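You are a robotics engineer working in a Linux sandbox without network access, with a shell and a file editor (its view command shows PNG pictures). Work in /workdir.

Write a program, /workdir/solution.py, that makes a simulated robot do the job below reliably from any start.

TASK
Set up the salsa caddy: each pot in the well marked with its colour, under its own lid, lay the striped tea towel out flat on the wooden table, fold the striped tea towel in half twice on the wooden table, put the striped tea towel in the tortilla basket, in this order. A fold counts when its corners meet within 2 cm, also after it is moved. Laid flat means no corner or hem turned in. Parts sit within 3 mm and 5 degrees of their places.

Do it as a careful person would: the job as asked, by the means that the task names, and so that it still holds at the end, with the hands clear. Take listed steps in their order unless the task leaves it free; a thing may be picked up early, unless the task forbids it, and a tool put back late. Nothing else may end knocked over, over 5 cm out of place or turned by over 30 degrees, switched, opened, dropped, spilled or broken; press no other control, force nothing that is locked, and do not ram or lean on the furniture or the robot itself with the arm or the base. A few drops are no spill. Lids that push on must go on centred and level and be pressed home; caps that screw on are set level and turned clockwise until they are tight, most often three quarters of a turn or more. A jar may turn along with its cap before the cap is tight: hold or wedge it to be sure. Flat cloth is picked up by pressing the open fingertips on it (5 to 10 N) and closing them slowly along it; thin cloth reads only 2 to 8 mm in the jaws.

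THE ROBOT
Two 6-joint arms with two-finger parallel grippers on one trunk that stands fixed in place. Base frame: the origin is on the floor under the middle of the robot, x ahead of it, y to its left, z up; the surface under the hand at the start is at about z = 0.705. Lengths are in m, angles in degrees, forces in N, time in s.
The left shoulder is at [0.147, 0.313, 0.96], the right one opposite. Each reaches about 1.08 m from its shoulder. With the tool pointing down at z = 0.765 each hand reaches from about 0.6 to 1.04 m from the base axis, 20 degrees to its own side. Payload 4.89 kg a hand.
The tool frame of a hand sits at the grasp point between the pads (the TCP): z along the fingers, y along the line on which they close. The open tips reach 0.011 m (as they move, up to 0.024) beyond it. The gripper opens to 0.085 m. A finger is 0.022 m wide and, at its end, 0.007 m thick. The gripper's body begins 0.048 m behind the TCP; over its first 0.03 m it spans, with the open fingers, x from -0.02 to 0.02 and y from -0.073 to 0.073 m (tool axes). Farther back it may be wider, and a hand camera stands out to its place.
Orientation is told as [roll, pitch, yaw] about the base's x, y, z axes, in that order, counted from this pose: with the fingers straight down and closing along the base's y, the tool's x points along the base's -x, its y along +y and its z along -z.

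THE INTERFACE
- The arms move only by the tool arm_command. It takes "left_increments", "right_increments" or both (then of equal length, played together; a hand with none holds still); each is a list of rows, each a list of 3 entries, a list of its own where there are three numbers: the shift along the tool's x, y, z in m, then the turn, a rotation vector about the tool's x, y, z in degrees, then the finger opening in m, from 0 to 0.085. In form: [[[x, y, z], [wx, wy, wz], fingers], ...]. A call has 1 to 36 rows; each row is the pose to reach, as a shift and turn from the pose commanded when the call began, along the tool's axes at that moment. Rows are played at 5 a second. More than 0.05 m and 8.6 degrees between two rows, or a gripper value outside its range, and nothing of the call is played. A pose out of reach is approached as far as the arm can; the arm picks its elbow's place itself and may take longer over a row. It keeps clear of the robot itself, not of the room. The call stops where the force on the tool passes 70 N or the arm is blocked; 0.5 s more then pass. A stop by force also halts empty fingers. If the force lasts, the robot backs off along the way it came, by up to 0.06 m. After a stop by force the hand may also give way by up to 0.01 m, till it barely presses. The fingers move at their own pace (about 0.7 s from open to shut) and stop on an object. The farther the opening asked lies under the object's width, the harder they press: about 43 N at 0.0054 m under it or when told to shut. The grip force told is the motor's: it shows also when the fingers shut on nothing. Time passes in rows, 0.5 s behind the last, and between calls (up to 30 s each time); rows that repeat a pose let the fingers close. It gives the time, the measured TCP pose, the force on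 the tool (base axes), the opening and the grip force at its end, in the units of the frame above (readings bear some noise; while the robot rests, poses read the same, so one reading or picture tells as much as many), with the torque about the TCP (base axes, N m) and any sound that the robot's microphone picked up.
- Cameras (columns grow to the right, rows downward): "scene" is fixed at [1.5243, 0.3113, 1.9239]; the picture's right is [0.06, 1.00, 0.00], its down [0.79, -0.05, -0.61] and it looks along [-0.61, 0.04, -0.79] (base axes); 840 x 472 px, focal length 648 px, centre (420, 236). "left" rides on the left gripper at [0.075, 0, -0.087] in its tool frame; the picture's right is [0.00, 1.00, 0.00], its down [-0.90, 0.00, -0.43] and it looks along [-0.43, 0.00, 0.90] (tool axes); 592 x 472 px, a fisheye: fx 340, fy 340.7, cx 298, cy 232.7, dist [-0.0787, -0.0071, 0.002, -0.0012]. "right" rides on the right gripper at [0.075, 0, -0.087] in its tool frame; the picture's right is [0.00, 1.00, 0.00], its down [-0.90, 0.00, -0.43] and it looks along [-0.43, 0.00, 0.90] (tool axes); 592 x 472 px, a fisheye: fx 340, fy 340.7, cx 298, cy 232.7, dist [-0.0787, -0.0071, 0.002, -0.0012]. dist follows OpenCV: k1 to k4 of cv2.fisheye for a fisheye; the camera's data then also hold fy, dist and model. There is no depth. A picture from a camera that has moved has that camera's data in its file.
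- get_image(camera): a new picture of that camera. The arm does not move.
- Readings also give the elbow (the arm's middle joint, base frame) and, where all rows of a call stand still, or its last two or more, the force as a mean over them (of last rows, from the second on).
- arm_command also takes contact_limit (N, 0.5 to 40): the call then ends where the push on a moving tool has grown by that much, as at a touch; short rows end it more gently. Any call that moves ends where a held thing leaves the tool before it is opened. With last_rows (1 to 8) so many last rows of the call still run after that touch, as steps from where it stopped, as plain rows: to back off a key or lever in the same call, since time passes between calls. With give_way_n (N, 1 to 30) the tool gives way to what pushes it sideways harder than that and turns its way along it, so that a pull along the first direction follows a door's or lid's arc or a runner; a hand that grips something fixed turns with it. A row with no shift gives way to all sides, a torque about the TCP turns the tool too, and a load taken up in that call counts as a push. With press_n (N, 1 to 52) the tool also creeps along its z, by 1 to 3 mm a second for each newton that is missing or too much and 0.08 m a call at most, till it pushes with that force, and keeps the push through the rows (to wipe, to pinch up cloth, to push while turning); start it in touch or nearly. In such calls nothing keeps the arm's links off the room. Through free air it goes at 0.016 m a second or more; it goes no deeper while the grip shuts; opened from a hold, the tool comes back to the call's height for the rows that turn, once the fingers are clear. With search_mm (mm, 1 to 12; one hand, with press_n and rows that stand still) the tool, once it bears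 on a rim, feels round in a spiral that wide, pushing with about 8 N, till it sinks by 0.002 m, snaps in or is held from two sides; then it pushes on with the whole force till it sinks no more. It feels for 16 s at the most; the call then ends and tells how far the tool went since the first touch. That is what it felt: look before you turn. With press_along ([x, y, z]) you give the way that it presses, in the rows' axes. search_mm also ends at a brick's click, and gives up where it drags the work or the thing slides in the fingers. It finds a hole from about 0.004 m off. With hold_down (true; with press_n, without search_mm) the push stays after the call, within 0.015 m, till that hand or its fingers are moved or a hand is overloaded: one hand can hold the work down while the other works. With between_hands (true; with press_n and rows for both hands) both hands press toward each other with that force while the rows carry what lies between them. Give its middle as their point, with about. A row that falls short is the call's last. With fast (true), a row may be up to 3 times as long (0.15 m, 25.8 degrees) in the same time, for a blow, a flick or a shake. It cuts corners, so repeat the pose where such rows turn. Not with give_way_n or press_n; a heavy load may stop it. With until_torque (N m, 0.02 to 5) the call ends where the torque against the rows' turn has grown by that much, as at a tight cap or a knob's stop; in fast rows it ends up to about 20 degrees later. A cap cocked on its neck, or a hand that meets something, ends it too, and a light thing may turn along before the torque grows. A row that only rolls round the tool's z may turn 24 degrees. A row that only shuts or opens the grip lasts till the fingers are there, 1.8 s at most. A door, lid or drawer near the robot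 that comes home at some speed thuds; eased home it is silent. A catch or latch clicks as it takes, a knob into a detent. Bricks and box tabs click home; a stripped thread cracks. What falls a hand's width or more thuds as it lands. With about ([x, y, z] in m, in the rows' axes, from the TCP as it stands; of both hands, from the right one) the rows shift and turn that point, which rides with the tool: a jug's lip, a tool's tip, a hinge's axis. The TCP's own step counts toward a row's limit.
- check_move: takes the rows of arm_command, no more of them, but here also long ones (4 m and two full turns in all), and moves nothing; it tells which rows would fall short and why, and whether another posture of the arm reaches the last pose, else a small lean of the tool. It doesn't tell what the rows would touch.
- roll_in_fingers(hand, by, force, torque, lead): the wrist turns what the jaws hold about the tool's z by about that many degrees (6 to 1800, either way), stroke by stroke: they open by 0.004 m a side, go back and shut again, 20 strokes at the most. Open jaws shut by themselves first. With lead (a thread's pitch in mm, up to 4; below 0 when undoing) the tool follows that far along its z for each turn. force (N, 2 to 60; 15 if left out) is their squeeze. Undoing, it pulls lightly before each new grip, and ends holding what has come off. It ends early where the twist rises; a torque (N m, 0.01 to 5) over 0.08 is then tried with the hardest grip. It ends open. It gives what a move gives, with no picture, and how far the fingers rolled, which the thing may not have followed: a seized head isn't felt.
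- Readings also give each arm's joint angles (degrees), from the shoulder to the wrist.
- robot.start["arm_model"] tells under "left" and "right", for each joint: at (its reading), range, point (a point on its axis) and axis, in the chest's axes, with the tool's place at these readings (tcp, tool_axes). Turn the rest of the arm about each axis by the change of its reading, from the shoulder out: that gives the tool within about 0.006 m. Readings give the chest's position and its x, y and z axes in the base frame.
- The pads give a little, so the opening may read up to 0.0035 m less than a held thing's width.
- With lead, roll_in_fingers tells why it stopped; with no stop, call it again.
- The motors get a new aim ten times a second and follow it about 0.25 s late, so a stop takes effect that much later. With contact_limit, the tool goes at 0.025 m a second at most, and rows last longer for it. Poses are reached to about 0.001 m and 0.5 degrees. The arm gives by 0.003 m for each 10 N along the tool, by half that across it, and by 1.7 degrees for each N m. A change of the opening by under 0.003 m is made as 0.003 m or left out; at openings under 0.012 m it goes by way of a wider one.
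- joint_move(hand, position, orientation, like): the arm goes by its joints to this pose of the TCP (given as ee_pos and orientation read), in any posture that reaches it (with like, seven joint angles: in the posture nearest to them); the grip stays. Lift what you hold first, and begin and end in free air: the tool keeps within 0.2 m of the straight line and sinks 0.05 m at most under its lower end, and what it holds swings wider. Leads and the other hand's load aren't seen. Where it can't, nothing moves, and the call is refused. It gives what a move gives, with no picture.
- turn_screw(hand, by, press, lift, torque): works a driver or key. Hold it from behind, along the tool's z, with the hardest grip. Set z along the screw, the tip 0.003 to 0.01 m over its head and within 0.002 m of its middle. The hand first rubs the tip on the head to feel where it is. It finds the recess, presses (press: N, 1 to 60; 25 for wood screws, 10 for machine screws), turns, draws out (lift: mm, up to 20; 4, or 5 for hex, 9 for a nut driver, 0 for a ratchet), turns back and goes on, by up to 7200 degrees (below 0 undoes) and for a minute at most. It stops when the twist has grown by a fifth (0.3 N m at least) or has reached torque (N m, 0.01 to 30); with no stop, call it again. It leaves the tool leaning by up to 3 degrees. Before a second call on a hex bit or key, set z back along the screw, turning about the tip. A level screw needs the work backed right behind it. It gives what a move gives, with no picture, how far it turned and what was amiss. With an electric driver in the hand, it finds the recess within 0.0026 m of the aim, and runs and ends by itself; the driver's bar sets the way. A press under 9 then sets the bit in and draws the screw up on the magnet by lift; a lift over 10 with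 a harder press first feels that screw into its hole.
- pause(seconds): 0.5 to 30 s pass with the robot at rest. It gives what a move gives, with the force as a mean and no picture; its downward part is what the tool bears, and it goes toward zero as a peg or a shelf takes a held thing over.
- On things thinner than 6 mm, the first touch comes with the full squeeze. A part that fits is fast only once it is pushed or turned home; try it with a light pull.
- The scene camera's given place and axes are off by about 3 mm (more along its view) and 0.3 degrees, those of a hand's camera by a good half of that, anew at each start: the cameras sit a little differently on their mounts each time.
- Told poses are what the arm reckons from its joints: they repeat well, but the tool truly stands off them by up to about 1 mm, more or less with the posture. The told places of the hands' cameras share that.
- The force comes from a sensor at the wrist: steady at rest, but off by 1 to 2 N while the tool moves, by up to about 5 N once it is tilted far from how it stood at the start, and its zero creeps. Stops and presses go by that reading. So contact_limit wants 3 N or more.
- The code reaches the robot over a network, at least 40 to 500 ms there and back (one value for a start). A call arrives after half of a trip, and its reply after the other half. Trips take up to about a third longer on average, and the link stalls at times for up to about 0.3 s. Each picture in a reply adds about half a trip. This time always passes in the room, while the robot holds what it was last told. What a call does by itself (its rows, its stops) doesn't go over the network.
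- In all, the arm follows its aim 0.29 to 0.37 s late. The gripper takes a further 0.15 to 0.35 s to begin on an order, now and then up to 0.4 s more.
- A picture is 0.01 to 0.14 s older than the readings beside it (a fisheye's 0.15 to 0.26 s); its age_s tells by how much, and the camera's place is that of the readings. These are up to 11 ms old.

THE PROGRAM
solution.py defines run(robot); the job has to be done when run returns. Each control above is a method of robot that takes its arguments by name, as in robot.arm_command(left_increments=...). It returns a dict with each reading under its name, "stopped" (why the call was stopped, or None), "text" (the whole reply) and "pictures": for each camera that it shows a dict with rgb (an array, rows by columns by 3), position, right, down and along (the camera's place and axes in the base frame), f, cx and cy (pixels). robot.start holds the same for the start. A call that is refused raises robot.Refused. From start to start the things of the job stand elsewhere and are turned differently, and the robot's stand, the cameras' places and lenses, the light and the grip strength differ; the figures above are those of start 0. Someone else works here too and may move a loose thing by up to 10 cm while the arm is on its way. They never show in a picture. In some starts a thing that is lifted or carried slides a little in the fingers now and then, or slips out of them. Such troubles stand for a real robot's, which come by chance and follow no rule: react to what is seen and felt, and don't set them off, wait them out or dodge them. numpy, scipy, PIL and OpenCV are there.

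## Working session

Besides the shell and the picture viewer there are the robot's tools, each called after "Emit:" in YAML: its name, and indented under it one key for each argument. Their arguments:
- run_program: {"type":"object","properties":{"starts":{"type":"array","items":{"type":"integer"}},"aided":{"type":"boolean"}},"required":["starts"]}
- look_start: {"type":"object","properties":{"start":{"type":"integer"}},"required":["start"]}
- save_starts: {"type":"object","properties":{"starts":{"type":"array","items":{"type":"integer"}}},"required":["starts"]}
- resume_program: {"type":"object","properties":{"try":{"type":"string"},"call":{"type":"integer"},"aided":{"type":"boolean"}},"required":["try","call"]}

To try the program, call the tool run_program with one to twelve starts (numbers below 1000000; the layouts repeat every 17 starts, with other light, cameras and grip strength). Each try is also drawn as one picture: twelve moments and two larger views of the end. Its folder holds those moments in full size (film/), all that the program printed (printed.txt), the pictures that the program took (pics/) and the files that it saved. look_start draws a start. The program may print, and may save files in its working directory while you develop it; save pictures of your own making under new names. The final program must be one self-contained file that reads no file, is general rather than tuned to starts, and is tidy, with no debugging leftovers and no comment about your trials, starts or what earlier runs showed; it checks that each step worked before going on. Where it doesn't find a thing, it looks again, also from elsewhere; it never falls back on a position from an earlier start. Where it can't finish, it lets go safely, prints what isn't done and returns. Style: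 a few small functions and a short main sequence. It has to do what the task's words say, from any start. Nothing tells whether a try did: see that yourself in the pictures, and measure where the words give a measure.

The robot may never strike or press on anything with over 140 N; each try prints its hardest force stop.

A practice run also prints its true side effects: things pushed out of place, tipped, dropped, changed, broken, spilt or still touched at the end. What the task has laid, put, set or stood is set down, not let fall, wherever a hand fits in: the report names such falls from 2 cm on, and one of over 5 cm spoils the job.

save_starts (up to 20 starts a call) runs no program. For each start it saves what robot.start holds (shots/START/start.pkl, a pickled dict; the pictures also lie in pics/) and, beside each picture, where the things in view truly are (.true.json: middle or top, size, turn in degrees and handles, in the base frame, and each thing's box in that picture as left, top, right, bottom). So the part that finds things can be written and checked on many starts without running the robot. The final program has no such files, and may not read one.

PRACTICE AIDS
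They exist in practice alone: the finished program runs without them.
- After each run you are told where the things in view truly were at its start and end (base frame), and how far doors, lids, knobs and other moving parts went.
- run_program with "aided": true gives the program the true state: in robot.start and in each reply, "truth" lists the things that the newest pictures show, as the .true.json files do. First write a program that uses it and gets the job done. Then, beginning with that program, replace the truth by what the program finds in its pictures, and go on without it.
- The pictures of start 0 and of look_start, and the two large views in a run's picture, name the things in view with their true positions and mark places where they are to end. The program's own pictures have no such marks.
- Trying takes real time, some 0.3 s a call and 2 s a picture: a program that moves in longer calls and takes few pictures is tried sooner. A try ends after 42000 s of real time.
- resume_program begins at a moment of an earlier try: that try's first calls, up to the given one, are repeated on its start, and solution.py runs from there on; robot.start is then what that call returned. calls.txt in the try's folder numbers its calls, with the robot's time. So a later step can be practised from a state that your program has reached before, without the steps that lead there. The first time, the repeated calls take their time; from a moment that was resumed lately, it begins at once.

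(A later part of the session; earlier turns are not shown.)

View /workdir/viz/a.png

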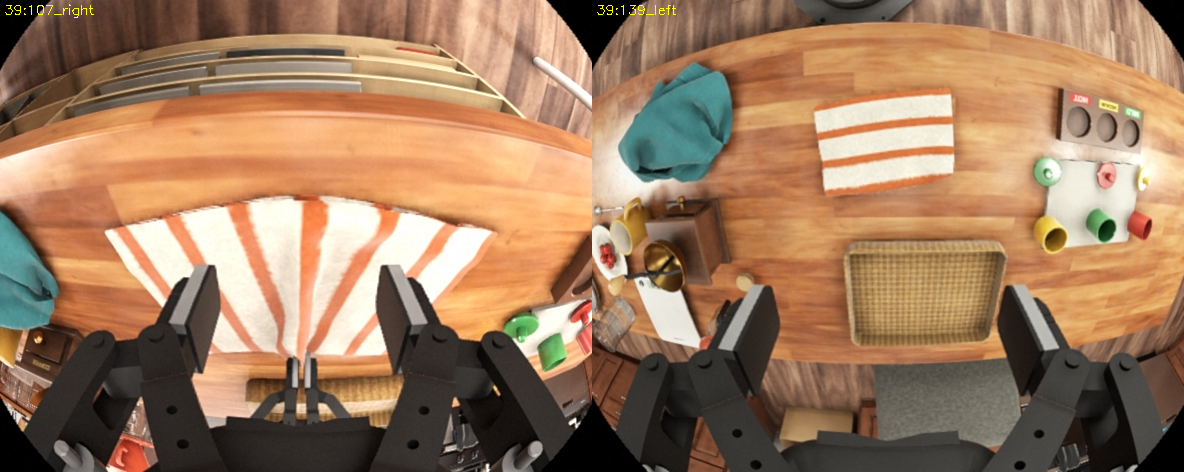

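```bash
cd /workdir && ls && wc -l src/*.py dev/*.py
```

```text
build.py
dev
m.py
mock.py
montage.py
pics
runs
seq.py
shots
solution.py
src
start0
t1.py
t10.py
t11.py
t12.py
t13.py
t14.py
t15.py
t16.py
t17.py
t18.py
t19.py
t2.py
t20.py
t21.py
t3.py
t4.py
t5.py
t6.py
t7.py
t8.py
t9.py
tr.py
v.py
viz
   159 src/10_geom.py
   105 src/20_arms.py
   133 src/30_ware.py
   157 src/40_salsa.py
   197 src/50_see_towel.py
   335 src/60_towel.py
    18 src/70_main.py
    69 dev/base.py
    17 dev/cam.py
     3 dev/cfg.py
     8 dev/data7.py
    22 dev/e1.py
    27 dev/e10.py
    11 dev/e11.py
    25 dev/e13.py
    18 dev/e14.py
    23 dev/e2.py
     7 dev/e20.py
     8 dev/e21.py
     5 dev/e22.py
    15 dev/e23.py
    16 dev/e24.py
    17 dev/e3.py
    18 dev/e4.py
    44 dev/e6.py
     9 dev/e7.py
    25 dev/e9.py
    27 dev/flat.py
    21 dev/full.py
    31 dev/kin.py
    34 dev/log.py
    11 dev/logs.py
   259 dev/old60.py
    39 dev/old_cloth.py
    27 dev/reach.py
    41 dev/x.py
  1981 total
```

```bash
cd /workdir && cat src/10_geom.py src/20_arms.py
```

```text
"""Set up the salsa caddy, then spread, fold and stow the striped tea towel."""
from collections import Counter, namedtuple
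from itertools import permutations, product

import cv2
import numpy as np
from scipy import ndimage
from scipy.optimize import least_squares
from scipy.spatial.transform import Rotation

SIDE = {'left': 1, 'right': -1}
UP = np.array([0.0, 0.0, 1.0])
WOOD = np.array([1.32, 1.0, 0.745])


class GiveUp(Exception):
    """A step cannot be finished."""


# ---------------------------------------------------------------- geometry

def unit(v):
    return np.asarray(v, float) / (np.linalg.norm(v) + 1e-12)


def heading(v):
    return float(np.degrees(np.arctan2(v[1], v[0])))


def ray(angle):
    return np.array([np.cos(np.radians(angle)), np.sin(np.radians(angle))])


def wrap(angle, period=360.0, middle=0.0):
    return (angle - middle + period / 2) % period - period / 2 + middle


def at(xy, z):
    return np.array([xy[0], xy[1], z], float)


def turn(rotation_vector):
    return Rotation.from_rotvec(rotation_vector, degrees=True).as_matrix()


def lean_between(a, b):
    """The shortest turn from one direction to another, as a rotation vector."""
    return unit(np.cross(a, b)) * np.degrees(np.arctan2(np.linalg.norm(np.cross(a, b)), np.dot(a, b)))


def tool(yaw=0.0, roll=0.0, pitch=0.0):
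    """Tool axes for an orientation as the robot tells it."""
    return Rotation.from_euler('xyz', [roll, pitch, yaw], degrees=True).as_matrix() @ np.diag([-1.0, 1.0, -1.0])


def project(picture, points):
    """Pixels (column, row) of points of the base frame."""
    axes = np.array([picture['right'], picture['down'], picture['along']], float)
    local = (np.asarray(points, float) - picture['position']) @ axes.T
    across = np.hypot(local[..., 0], local[..., 1]) + 1e-9
    angle = np.minimum(np.arctan2(across, local[..., 2]), 1.35)
    if picture.get('model') == 'fisheye':
        radius = angle * np.polyval([*picture['dist'][::-1], 1.0], angle ** 2)
    else:
        radius = np.tan(angle)
    return np.stack([picture['cx'] + picture['f'] * radius * local[..., 0] / across,
                     picture['cy'] + picture.get('fy', picture['f']) * radius * local[..., 1] / across], -1)


def onto_level(picture, points, z):
    """Where the lines of sight through some points meet the level z."""
    eye = np.array(picture['position'], float)
    return eye[:2] + (points[..., :2] - eye[:2]) * ((z - eye[2]) / (points[..., 2:] - eye[2]))


def unhidden(picture, pixels):
    """Which pixels show the room rather than the camera's rim or the open fingers."""
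    u, v = pixels[..., 0], pixels[..., 1]
    rows, columns = picture['rgb'].shape[:2]
    inside = (u > 1) & (v > 1) & (u < columns - 2) & (v < rows - 2)
    if picture.get('model') != 'fisheye':
        return inside
    u, v = np.abs(u - picture['cx']), v - picture['cy']
    return inside & (np.hypot(u, v) < 292) & ((v < 34) | ((u < 88) & (v < 170)) | (v < 34 + 0.9 * (u - 160)) & (v < 95))


def colour_gains(picture):
    """The gains for red, green and blue that give the wood in a picture its usual hue."""
    r, g, b = picture['rgb'].reshape(-1, 3).T + 1.0
    wood = (r > np.maximum(110, 1.25 * b)) & (g < 250)
    if np.sum(wood & (r < 250)) < 2000:
        return np.ones(3)
    return WOOD / [np.median((r / g)[wood & (r < 250)]), 1, np.median((b / g)[wood])]


def balanced(picture, gains):
    """The picture without its colour cast; overexposed red is restored from green and blue as it would be on wood."""
    r, g, b = np.moveaxis(picture['rgb'] * gains, -1, 0)
    restored = np.minimum(g + np.clip(1.25 * (g - b), 0, 0.32 * g), 255)
    return dict(picture, rgb=np.float32(np.dstack([np.maximum(r, restored * (picture['rgb'][..., 0] > 250)), g, b]).clip(0, 255)))


def sample(picture, points):
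    """Colours that a picture shows at a sheet of points, and where it shows any."""
    pixels = project(picture, points).astype(np.float32)
    colours = cv2.remap(picture['rgb'], pixels[..., 0], pixels[..., 1], cv2.INTER_LINEAR)
    return colours.astype(np.float32) + 1, unhidden(picture, pixels)


class Grid:
    """A level raster: rows run along x, columns along y."""

    def __init__(self, x, y, cell):
        self.cell, self.origin = cell, np.array([x[0], y[0]])
        self.xy = np.stack(np.meshgrid(np.arange(*x, cell), np.arange(*y, cell), indexing='ij'), -1)

    @classmethod
    def around(cls, xy, half, cell):
        return cls((xy[0] - half, xy[0] + half), (xy[1] - half, xy[1] + half), cell)

    def points(self, z):
        return np.dstack([self.xy, np.full(self.xy.shape[:2], z)])

    def read(self, image, xy):
        index = (np.asarray(xy) - self.origin) / self.cell
        return ndimage.map_coordinates(image.astype(np.float32), np.moveaxis(np.atleast_2d(index), -1, 0), order=1)

    def blur(self, image, sigma):
        return ndimage.gaussian_filter(image.astype(np.float32), sigma / self.cell)

    def depth(self, mask):
        """The distance to the mask's border, negative outside it."""
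        inside, outside = (cv2.distanceTransform(np.pad(m, 1, constant_values=edge).astype(np.uint8), cv2.DIST_L2, 5)
                           for m, edge in ((mask, False), (~mask, True)))
        return (np.where(inside > 0, inside - 0.5, 0.5 - outside))[1:-1, 1:-1] * self.cell

    def border(self, mask):
        """Points along the mask's outer borders."""
        contours, _ = cv2.findContours(mask.astype(np.uint8), cv2.RETR_EXTERNAL, cv2.CHAIN_APPROX_NONE)
        return self.origin + np.vstack([c[:, 0, ::-1] for c in contours] + [np.zeros((0, 2))]) * self.cell

    def morph(self, mask, operation, diameter):
        size = int(round(diameter / self.cell)) | 1
        kernel = cv2.getStructuringElement(cv2.MORPH_ELLIPSE, (size, size))
        padded = np.pad(mask.astype(np.uint8), size)
        return cv2.morphologyEx(padded, operation, kernel)[size:-size, size:-size] > 0


def parts(mask):
    labels, count = ndimage.label(mask)
    return [labels == k for k in range(1, count + 1)]


def biggest(mask, weight=None):
    """The connected part of a mask that has the most weight."""
    labels, count = ndimage.label(mask)
    if not count:
        return mask
    return labels == 1 + np.argmax(ndimage.sum(mask if weight is None else weight, labels, range(1, count + 1)))


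# ---------------------------------------------------------------- the arms

OPEN = 0.085
To = namedtuple('To', 'position yaw opening lean', defaults=(None, None, None, None))
To.__doc__ = """A waypoint. What is None stays as it is; without a lean the hand leans just enough to reach."""


def lean_to_reach(hand, position):
    """The least outward lean (a rotation vector) that brings a position within the arm's reach."""
    outward = position[:2] - (0.06, 0.42 * SIDE[hand])
    radius = np.sqrt(max(outward @ outward - 0.134 ** 2, 0))
    for angle in range(0, 61):
        cos, sin = ray(angle)
        if np.hypot(radius - 0.242 * sin - 0.1 * cos, position[2] + 0.242 * cos - 0.1 * sin - 0.96) < 0.8:
            break
    return angle * at(ray(heading(outward) - 90), 0)


class Arms:
    """Plays waypoints on one arm or both and keeps the latest readings."""

    def __init__(self, robot):
        self.robot, self.now = robot, dict(robot.start)
        self.aim = {hand: self.measured(hand, min(self.opening(hand), OPEN)) for hand in SIDE}
        self.gains = {hand: colour_gains(robot.start['pictures'][hand]) for hand in SIDE}

    def position(self, hand):
        return np.array(self.now[hand + '_ee_pos'], float)

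    def force(self, hand):
        return np.array(self.now[hand + '_ft_force'], float)

    def moment(self, hand):
        return np.array(self.now[hand + '_moment'], float)

    def opening(self, hand):
        return self.now[hand + '_opening']

    def axes(self, hand):
        roll, pitch, yaw = self.now[hand + '_orientation']
        return tool(yaw, roll, pitch)

    def measured(self, hand, opening):
        """The pose that the arm must be aiming at, from where it stands and how hard it pushes."""
        axes = self.axes(hand)
        lean = lean_between(-UP, axes[:, 2])
        push = max(0.0, -self.force(hand) @ axes[:, 2])
        position = self.position(hand) + axes[:, 2] * 0.0003 * push * (push > 2.5)
        return To(position, heading(turn(-lean) @ -axes[:, 0]), opening, lean)

    def rows(self, ways, step):
        """The same number of poses for each hand, so that the hands pass their waypoints together."""
        rows, last = {hand: [] for hand in ways}, {hand: self.aim[hand] for hand in ways}
        for index in range(max(map(len, ways.values()))):
            goals, count = {}, 1
            for hand, way in ways.items():
                goal, old = way[index] if index < len(way) else To(), last[hand]
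                if goal.position is not None and goal.lean is None:
                    goal = goal._replace(lean=lean_to_reach(hand, np.asarray(goal.position)))
                goals[hand] = goal = To(*(o if g is None else np.asarray(g, float) for o, g in zip(old, goal)))
                angle = np.hypot(goal.yaw - old.yaw, np.linalg.norm(goal.lean - old.lean))
                count = max(count, int(np.ceil(max(np.linalg.norm(goal.position - old.position) / step, angle / 8))))
            for hand, goal in goals.items():
                rows[hand] += [To(*(o + (g - o) * k / count for o, g in zip(last[hand], goal)))
                               for k in range(1, count + 1)]
            last = goals
        return rows

    def increments(self, hand, poses):
        start = self.aim[hand]
        back = (turn(start.lean) @ tool(start.yaw)).T
        return [[(back @ (pose.position - start.position)).tolist(),
                 Rotation.from_matrix(back @ turn(pose.lean) @ tool(pose.yaw)).as_rotvec(degrees=True).tolist(),
                 float(np.clip(pose.opening, 0, OPEN))] for pose in poses]

    def move(self, ways, step=0.045, **options):
        """Play {hand: waypoints}; tells why the move stopped early, if it did."""
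        rows = self.rows(ways, step)
        for first in range(0, max(map(len, rows.values())), 36):
            part = {hand: poses[first:first + 36] for hand, poses in rows.items()}
            reply = self.robot.arm_command(**{hand + '_increments': self.increments(hand, poses)
                                              for hand, poses in part.items()}, **options)
            self.now.update(reply)
            stopped = reply['stopped']
            for hand, poses in part.items():
                found = self.measured(hand, poses[-1].opening)
                astray = np.linalg.norm(found.position - poses[-1].position)
                self.aim[hand] = found if astray > 0.0025 or reply['stopped'] or 'press_n' in options else poses[-1]
                if astray > 0.02 and not options:
                    stopped = stopped or 'fell short'
            if stopped:
                return stopped
        return None

    def toward(self, hand, position):
        """The waypoint that shifts the hand without turning it."""
        return To(position, lean=self.aim[hand].lean)

    def above(self, hand, rise):
        return self.toward(hand, self.aim[hand].position + rise * UP)

    def picture(self, hand):
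        return balanced(self.robot.get_image(camera=hand)['pictures'][hand], self.gains[hand])
```

```bash
cd /workdir && cat src/60_towel.py src/70_main.py
```

```text
# ---------------------------------------------------------------- handling the towel

PINCH, TOUCH = 0.04, TABLE + 0.026          # the opening for a pinch; the TCP's height with the fingertips on the table
OTHER = {'left': 'right', 'right': 'left'}


class Lost(Exception):
    """The towel is not where, or not as, it should be."""


class Towel:
    """Works on the towel in the room between the table's edge, the caddy and the basket."""

    def __init__(self, arms, caddy):
        wells = np.array(list(caddy.wells.values()))
        self.arms, self.holding, self.basket = arms, set(), None
        self.edge, self.y = wells[:, 0].mean() - 0.14, wells[:, 1].min() - 0.33

    # looking

    def aside(self, hand):
        return To(at((self.edge + 0.12, self.y + 0.42 * SIDE[hand]), 1.08), 0, OPEN)

    def view(self, xy, z=TABLE + 0.455, yaw=0):
        self.arms.move({'left': [To(at(xy, z), yaw, OPEN)], 'right': [self.aside('right')]})
        return self.arms.picture('left')

    def room(self):
        return Grid((self.edge, self.edge + 0.36), (self.y - 0.275, self.y + 0.275), 0.002)

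    def look(self):
        """The towel on the table; it is fetched there if it lies in the basket."""
        for shift in ((0, 0), (0, 0), (0.05, 0.1), (0.05, -0.1)):
            cloth = Cloth(self.view(np.add((self.edge + 0.175, self.y), shift)), self.room())
            if cloth.area > 0.008:
                return cloth
            self.fetch(self.look_in_basket())
        raise GiveUp('the towel is not to be seen')

    def look_in_basket(self):
        middle = self.basket.middle
        return Cloth(self.view(middle - (0.04, 0), TABLE + 0.4), Grid.around(middle, 0.2, 0.002), TABLE + 0.01)

    def fold_line(self, cloth, angle, inset):
        """Look again with the camera turned round, which cancels its errors; gives both ends of the halving line."""
        again = Cloth(self.view(cloth.box().middle, yaw=150), self.room())
        if abs(again.area - cloth.area) > 0.1 * cloth.area:
            raise Lost
        lines = [view.halving_line(view.box().angle + angle, inset) for view in (cloth, again)]
        return np.mean(lines, 0) if np.abs(lines[0] - lines[1]).max() < 0.015 else lines[1]

    def find_edge(self):
        for shift in (0, -0.08, 0.08):
            edge = find_table_edge(self.view((self.edge + 0.175 + shift, self.y)))
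            if edge:
                return edge + 0.004
        raise GiveUp("the table's edge is not to be seen")

    def find_basket(self):
        for shift in ((0, 0), (-0.05, 0.15), (-0.05, -0.15)):
            near = np.add((self.edge + 0.46, self.y + 0.07), shift)
            basket = find_basket(self.view(near - (0.04, 0), TABLE + 0.345), near)
            if basket:
                return basket._replace(middle=basket.middle + 0.006)
        raise GiveUp('the tortilla basket is not to be seen')

    def make_room(self):
        """Square the basket up and ease it back a little if the towel would not fit before it."""
        self.edge, self.basket, arms = self.find_edge(), self.find_basket(), self.arms
        for _ in range(2):
            basket = self.basket
            if corners_of(basket)[:, 0].min() > self.edge + WIDE + 0.06:
                break
            wall = (BASKET[1] + 0.006) / 2
            grasp = at(basket.middle + wall * ray(basket.angle + 90), TABLE + 0.04)
            goal = at(basket.middle + (np.clip(self.edge + 0.495 - basket.middle[0], 0, 0.035), wall), grasp[2])
            arms.move({'left': [To(grasp + 0.1 * UP, basket.angle, 0.055), To(grasp + 0.035 * UP)]})
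            if not arms.move({'left': [To(grasp)]}, step=0.005, contact_limit=5):
                arms.move({'left': [To(opening=0.002)]})
                if 0.003 < arms.opening('left') < 0.02:
                    arms.move({'left': [To(goal, 0)]}, step=0.008)
                arms.move({'left': [To(opening=0.04)]})
            arms.move({'left': [arms.above('left', 0.08)]})
            self.basket = self.find_basket()

    # taking hold, carrying and letting go

    def holds(self, hand):
        return self.arms.opening(hand) > 0.0004

    def carry(self, ways, step=0.035):
        if self.arms.move(ways, step) or not all(map(self.holds, self.holding)):
            raise Lost

    def pinch(self, spots, draw=0.0, force=6, opening=PINCH):
        """Gather cloth at {hand: waypoint}; meanwhile the hands may draw inward, so that the inner fingers stay put."""
        arms = self.arms
        self.carry({hand: [spot._replace(position=at(spot.position, TOUCH + rise), opening=opening) for rise in (0.13, 0.04)]
                    for hand, spot in spots.items()}, 0.045)
        arms.move({hand: [arms.above(hand, -0.048)] for hand in spots}, step=0.005, contact_limit=4)
        if max(arms.position(hand)[2] for hand in spots) < TOUCH + 0.022:
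            arms.move({hand: [To(), To()] for hand in spots}, press_n=force)
            arms.move({hand: [arms.toward(hand, arms.aim[hand].position - draw * SIDE[hand] * at(ray(spot.yaw + 90), 0))._replace(opening=0.012)]
                       for hand, spot in spots.items()}, step=0.004, press_n=force)
            arms.move({hand: [arms.above(hand, 0.003)._replace(opening=0)] for hand in spots})
        arms.move({hand: [arms.above(hand, 0.03)] for hand in spots}, step=0.015)
        self.holding |= {hand for hand in spots if self.holds(hand) and arms.aim[hand].opening == 0}
        return self.holding >= set(spots)

    def abreast(self, span, *way, opening=None):
        """Waypoints (distance from the table's edge, height) for both hands, side by side."""
        return {hand: [To(at((max(self.edge + x, 0.31), self.y + span / 2 * side), TOUCH + rise), 0, opening) for x, rise in way]
                for hand, side in SIDE.items()}

    def stretch(self, height, most):
        """Hold the towel up between the hands and part them till it is taut; gives the span."""
        def span():
            return np.linalg.norm(self.arms.position('left') - self.arms.position('right'))
        self.carry(self.abreast(np.clip(span() - 0.015, 0.17, most), (0.18, height)))
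        self.arms.move(self.abreast(most, (0.18, height)), step=0.005, contact_limit=3)
        if not all(map(self.holds, SIDE)):
            raise Lost
        print('   SPAN', r3(span() - 0.004))
        return span() - 0.004

    def spread(self, span, way, x):
        """Draw the stretched towel down onto the table. The pinched ends land moving inward, so that no tip
        gets under them, and the opening fingers stroke them out again."""
        self.carry(self.abreast(span, *way, (x, 0.025)), 0.03)
        self.carry(self.abreast(span - 0.04, (x + np.copysign(0.02, way[-1][0] - x), 0.002)), 0.008)
        self.arms.move({hand: [To()] + out for hand, out in self.abreast(span + PINCH + 0.012, (x, 0.002), opening=PINCH).items()},
                       step=0.006, press_n=3)
        self.rise()

    def rise(self):
        self.arms.move({hand: [self.arms.above(hand, 0.09)] for hand in self.holding})
        self.holding = set()

    def let_go(self, hands):
        arms = self.arms
        for hand in hands:
            arms.move({hand: [To(opening=PINCH), arms.above(hand, max(0.9 - arms.position(hand)[2], 0)), self.aside(hand)]})
        self.holding -= set(hands)

    def put_down(self):
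        """Lay whatever is still held down in the middle of the room and let go."""
        arms = self.arms
        self.holding = set(filter(self.holds, self.holding))
        self.let_go(sorted(set(SIDE) - self.holding))
        if self.holding:
            way = ((0.1, 1.0), (0.17, TOUCH + 0.015)) if len(self.holding) == 2 else ((-0.08, 1.15), (0.17, TOUCH + 0.015))
            arms.move({hand: [To(at((self.edge + 0.16, self.y + y * SIDE[hand]), z), 0) for y, z in way] for hand in self.holding})
            arms.move({hand: [To(opening=PINCH)] for hand in self.holding})
            self.rise()

    def fetch(self, cloth):
        """Bring the towel from the basket back onto the table."""
        if cloth.area > 0.004:
            if self.pinch({'left': To(cloth.pinch_spot(self.basket.middle, [90], 0.008)[0], 0)}):
                self.arms.move({'left': [To(at(self.basket.middle, TABLE + 0.42))]})
            self.put_down()

    # laying it out flat

    def take_tip(self, cloth, tip, hand, attempt):
        """Pinch along the stripes or across them: a slanting pinch would crease the corner into a dog-ear."""
        angles = wrap(cloth.stripes(tip.point + 0.03 * tip.inward) + np.array([0, 90]), 180, heading(tip.inward))
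        yaws = sorted(wrap(angles + 90 * SIDE[hand]), key=abs)
        yaws = [wrap(yaws[0], 180) if abs(yaws[0]) > 130 else yaws[0]] + [yaw for yaw in yaws[1:] if abs(yaw) < 110]
        xy, angle = cloth.pinch_spot(tip.point + 0.033 * tip.inward, np.add(yaws, 90), 0.004 + 0.003 * attempt)
        return self.pinch({hand: To(xy, angle - 90)}, force=6 + attempt)

    def take_tail(self, holder):
        """Let the towel hang from one hand, trail its lowest corner over the table and take that with the other hand."""
        hand, side, arms = OTHER[holder], SIDE[holder], self.arms
        start, path = np.array([self.edge + 0.08, self.y - 0.13 * side]), np.array([0.17, 0.35 * side])
        self.carry({holder: [arms.above(holder, 0.15), To(at(start, TOUCH + 0.53), 0), To(), To()], hand: [self.aside(hand)]}, 0.045)
        self.carry({holder: [To(at(start + share * path, TOUCH + rise)) for share, rise in ((0.3, 0.36), (0.75, 0.34), (1, 0.22))]}, 0.03)
        for attempt in range(3):
            self.carry({hand: [To(at(start + (0.1, 0.03 * side), TABLE + 0.32), 0, OPEN)]}, 0.045)
            cloth = Cloth(arms.picture(hand), self.room())
            tip = cloth.area > 0.003 and min(cloth.tips(), key=lambda tip: unit(path) @ tip.point + 0.01 * np.clip(tip.flaw, 1, 3))
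            if not tip or np.linalg.norm(tip.point - arms.position(holder)[:2]) < 0.2:
                self.carry({holder: [To(arms.aim[holder].position + (0.02, 0.015 * side, -0.07))]})
            elif self.take_tip(cloth, tip, hand, attempt):
                return
        raise Lost

    def open_up(self, cloth, attempt):
        """Stretch the towel between opposite corners and lay it down, which brings a long hem to the top."""
        tips = sorted(cloth.tips(), key=lambda tip: np.clip(tip.flaw, 1, 2) + 3 * tip.bulk)
        tip = tips[attempt // 2 % len(tips)]
        holder = 'right' if tip.point[1] < cloth.points[:, 1].mean() else 'left'
        self.arms.move({OTHER[holder]: [self.aside(OTHER[holder])]})
        if not self.take_tip(cloth, tip, holder, attempt % 2):
            raise Lost
        self.take_tail(holder)
        self.spread(self.stretch(0.31, 0.45), [(0.4, 0.3)], 0.07)

    def lay_by_hem(self, hem):
        """Lift the towel by the ends of a long hem and draw it onto the table again, the same face up."""
        if not self.pinch({hand: To(getattr(hem, hand), heading(hem.left - hem.right) - 90) for hand in SIDE}, draw=0.017):
            raise Lost
        high = WIDE + 0.04
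        span = self.stretch(high, LONG - 0.06)
        if hem.side > 0:
            self.spread(span, [(-0.04, high), (-0.04, high - 0.14)], WIDE + 0.002)
        else:
            self.spread(span, [(WIDE + 0.15, high)], 0.048)

    def stroke_out(self, cloth, corner):
        """Push a turned-in corner outward with the closed fingertips."""
        outward = unit(np.sign(corner - cloth.box().middle)) @ [ray(cloth.box().angle), ray(cloth.box().angle + 90)]
        hand = 'left' if outward[1] > 0 else 'right'
        start, yaw = corner - 0.07 * outward, wrap(heading(outward) - 90, 180)
        self.carry({hand: [To(at(start, TOUCH + rise), yaw, 0) for rise in (0.13, 0.005)], OTHER[hand]: [self.aside(OTHER[hand])]})
        self.arms.move({hand: [To(at(corner, TOUCH + 0.003))]}, step=0.005, contact_limit=5)
        self.arms.move({hand: [self.arms.above(hand, 0.09)]})

    def flatten(self):
        passes, failures, stroked = 0, 0, False
        for _ in range(40):
            cloth = self.look()
            print('LOOK', r3([cloth.area / LONG / WIDE, cloth.unevenness()], 2), r3([c.flaw for c in cloth.corners()], 1), r3(cloth.box().size))
            if cloth.unevenness() < 1.15:
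                return cloth
            ears, hems = cloth.dog_ears(), cloth.long_hems()
            try:
                if ears and not stroked:
                    print('DO stroke', len(ears))
                    stroked = True
                    for corner in ears:
                        self.stroke_out(cloth, corner)
                elif hems and passes < 4 and failures < 2:
                    print('DO hem', hems[0].side)
                    passes, stroked = passes + 1, False
                    self.lay_by_hem(hems[failures % len(hems)])
                else:
                    print('DO open')
                    passes, stroked = 0, False
                    self.open_up(cloth, failures)
                failures = 0
            except Lost:
                print('LOST')
                failures += 1
                self.put_down()
        raise GiveUp('the towel does not lie flat')

    # folding and stowing

    def trail(self, ends, way, length, floor=TOUCH, push=0.035):
        """Let the towel hang from its pinched fold, lay it down behind the hands, and push the fold over on leaving."""
        def ways(*steps):
            return {hand: [end._replace(position=at(end.position + ahead * way, floor + rise)) for ahead, rise in steps]
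                    for hand, end in ends.items()}
        arms, high = self.arms, length + 0.03
        self.carry({hand: [arms.above(hand, floor + high - arms.position(hand)[2])] for hand in ends}, 0.025)
        self.carry(ways(*4 * [(-length - 0.07, high)]), 0.025)
        self.carry(ways((-0.025, 0.025), (0, 0.008)), 0.02)
        arms.move({hand: [To(opening=0.02)] for hand in ends})
        arms.move(ways((push, 0.008)), step=0.012)
        self.rise()

    def take_fold(self, spots, **options):
        """Pinch the towel for a fold; a failed pinch is undone on the spot."""
        if self.pinch(spots, **options):
            return True
        self.arms.move({hand: [self.arms.above(hand, -0.025)] for hand in spots}, step=0.015)
        self.let_go(spots)
        return False

    def fold_lengthwise(self, cloth):
        """Lift the towel by both ends of its long middle line, so that the halves hang together."""
        right, left = self.fold_line(cloth, 90, 0.022) + 0.003 * cloth.toward_orange_hem()
        angle, half = heading(left - right), np.linalg.norm(left - right) / 2
        if self.take_fold({'left': To(left, angle), 'right': To(right, angle - 180)}):
            ends = {hand: To(np.array([self.edge + 0.07, self.y + side * half]), 90 * side) for hand, side in SIDE.items()}
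            self.trail(ends, ray(180), WIDE / 2)

    def fold_across(self, cloth):
        """The same by the short middle line, with the hands one behind the other and leaning apart."""
        near, far = self.fold_line(cloth, 0, 0.015)
        angle, half = heading(far - near), np.linalg.norm(far - near) / 2

        def hands(middle, angle):
            return {hand: To(middle + side * half * ray(angle), angle, None, side * 20 * at(ray(angle + 90), 0))
                    for hand, side in SIDE.items()}
        if self.take_fold(hands((near + far) / 2, angle), force=8):
            self.trail(hands(np.array([self.edge + 0.125, self.y + 0.06]), 0), ray(90), LONG / 2)

    def stow(self, cloth):
        """Sweep the last fold up against the inner finger, which pins all layers, and lay the towel into the basket."""
        box = cloth.box()
        if self.take_fold({'left': To(box.middle + 0.107 * ray(box.angle + 90), box.angle)}, draw=0.022, opening=0.056):
            way = ray(self.basket.angle + 90)
            self.trail({'left': To(self.basket.middle + 0.09 * way, self.basket.angle)}, way, LONG / 2, TOUCH + 0.005, 0.02)
            return True
        return False

    def repeat(self, step, cloth, before, after):
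        """Make a fold, again if the pinch failed, and check the shape that it leaves."""
        for _ in range(3):
            step(cloth)
            cloth = self.look()
            print('FOLDED', step.__name__, r3(cloth.box().size), r3(cloth.area / cloth.box().size.prod(), 2))
            if cloth.measures(after):
                return cloth
            if not cloth.measures(before):
                break
        raise Lost

    def put_away(self):
        """Fold the flat towel twice and stow it; begin again from the flat towel whenever that goes wrong."""
        for _ in range(6):
            try:
                cloth = self.repeat(self.fold_lengthwise, self.flatten(), (WIDE, LONG), (WIDE / 2, LONG))
                cloth = self.repeat(self.fold_across, cloth, (WIDE / 2, LONG), (WIDE / 2, LONG / 2))
                for _ in range(3):
                    self.basket = self.find_basket()
                    if self.stow(cloth):
                        break
                    cloth = self.look()
                    if not cloth.measures((WIDE / 2, LONG / 2)):
                        raise Lost
                cloth = self.look_in_basket()
                print('FOLDED stow', r3(cloth.box().size), r3(cloth.area / cloth.box().size.prod(), 2), r3(cloth.box().middle - self.basket.middle))
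                if cloth.measures((WIDE / 2, LONG / 2)) and np.linalg.norm(cloth.box().middle - self.basket.middle) < 0.035:
                    return
                self.fetch(cloth)
            except Lost:
                print('LOST FOLD')
                self.put_down()
        raise GiveUp('the towel is not folded and in the basket')


# ---------------------------------------------------------------- the job

def run(robot):
    arms, todo = Arms(robot), ['set up the salsa caddy', 'lay out, fold and stow the tea towel']
    try:
        arms.move({'right': [To([0.45, -0.25, 1.1], 0)], 'left': [To([0.575, 0.58, 1.05], 0)]})
        salsa = Salsa(arms)
        salsa.set_up()
        todo.pop(0)
        towel = Towel(arms, salsa.caddy)
        towel.make_room()
        towel.put_away()
        print('The job is done.')
    except GiveUp as reason:
        print(f"Stopped because {reason}. Not done: {'; '.join(todo)}.")
    arms.move({hand: [arms.above(hand, max(1.05 - arms.position(hand)[2], 0))] for hand in SIDE})
```

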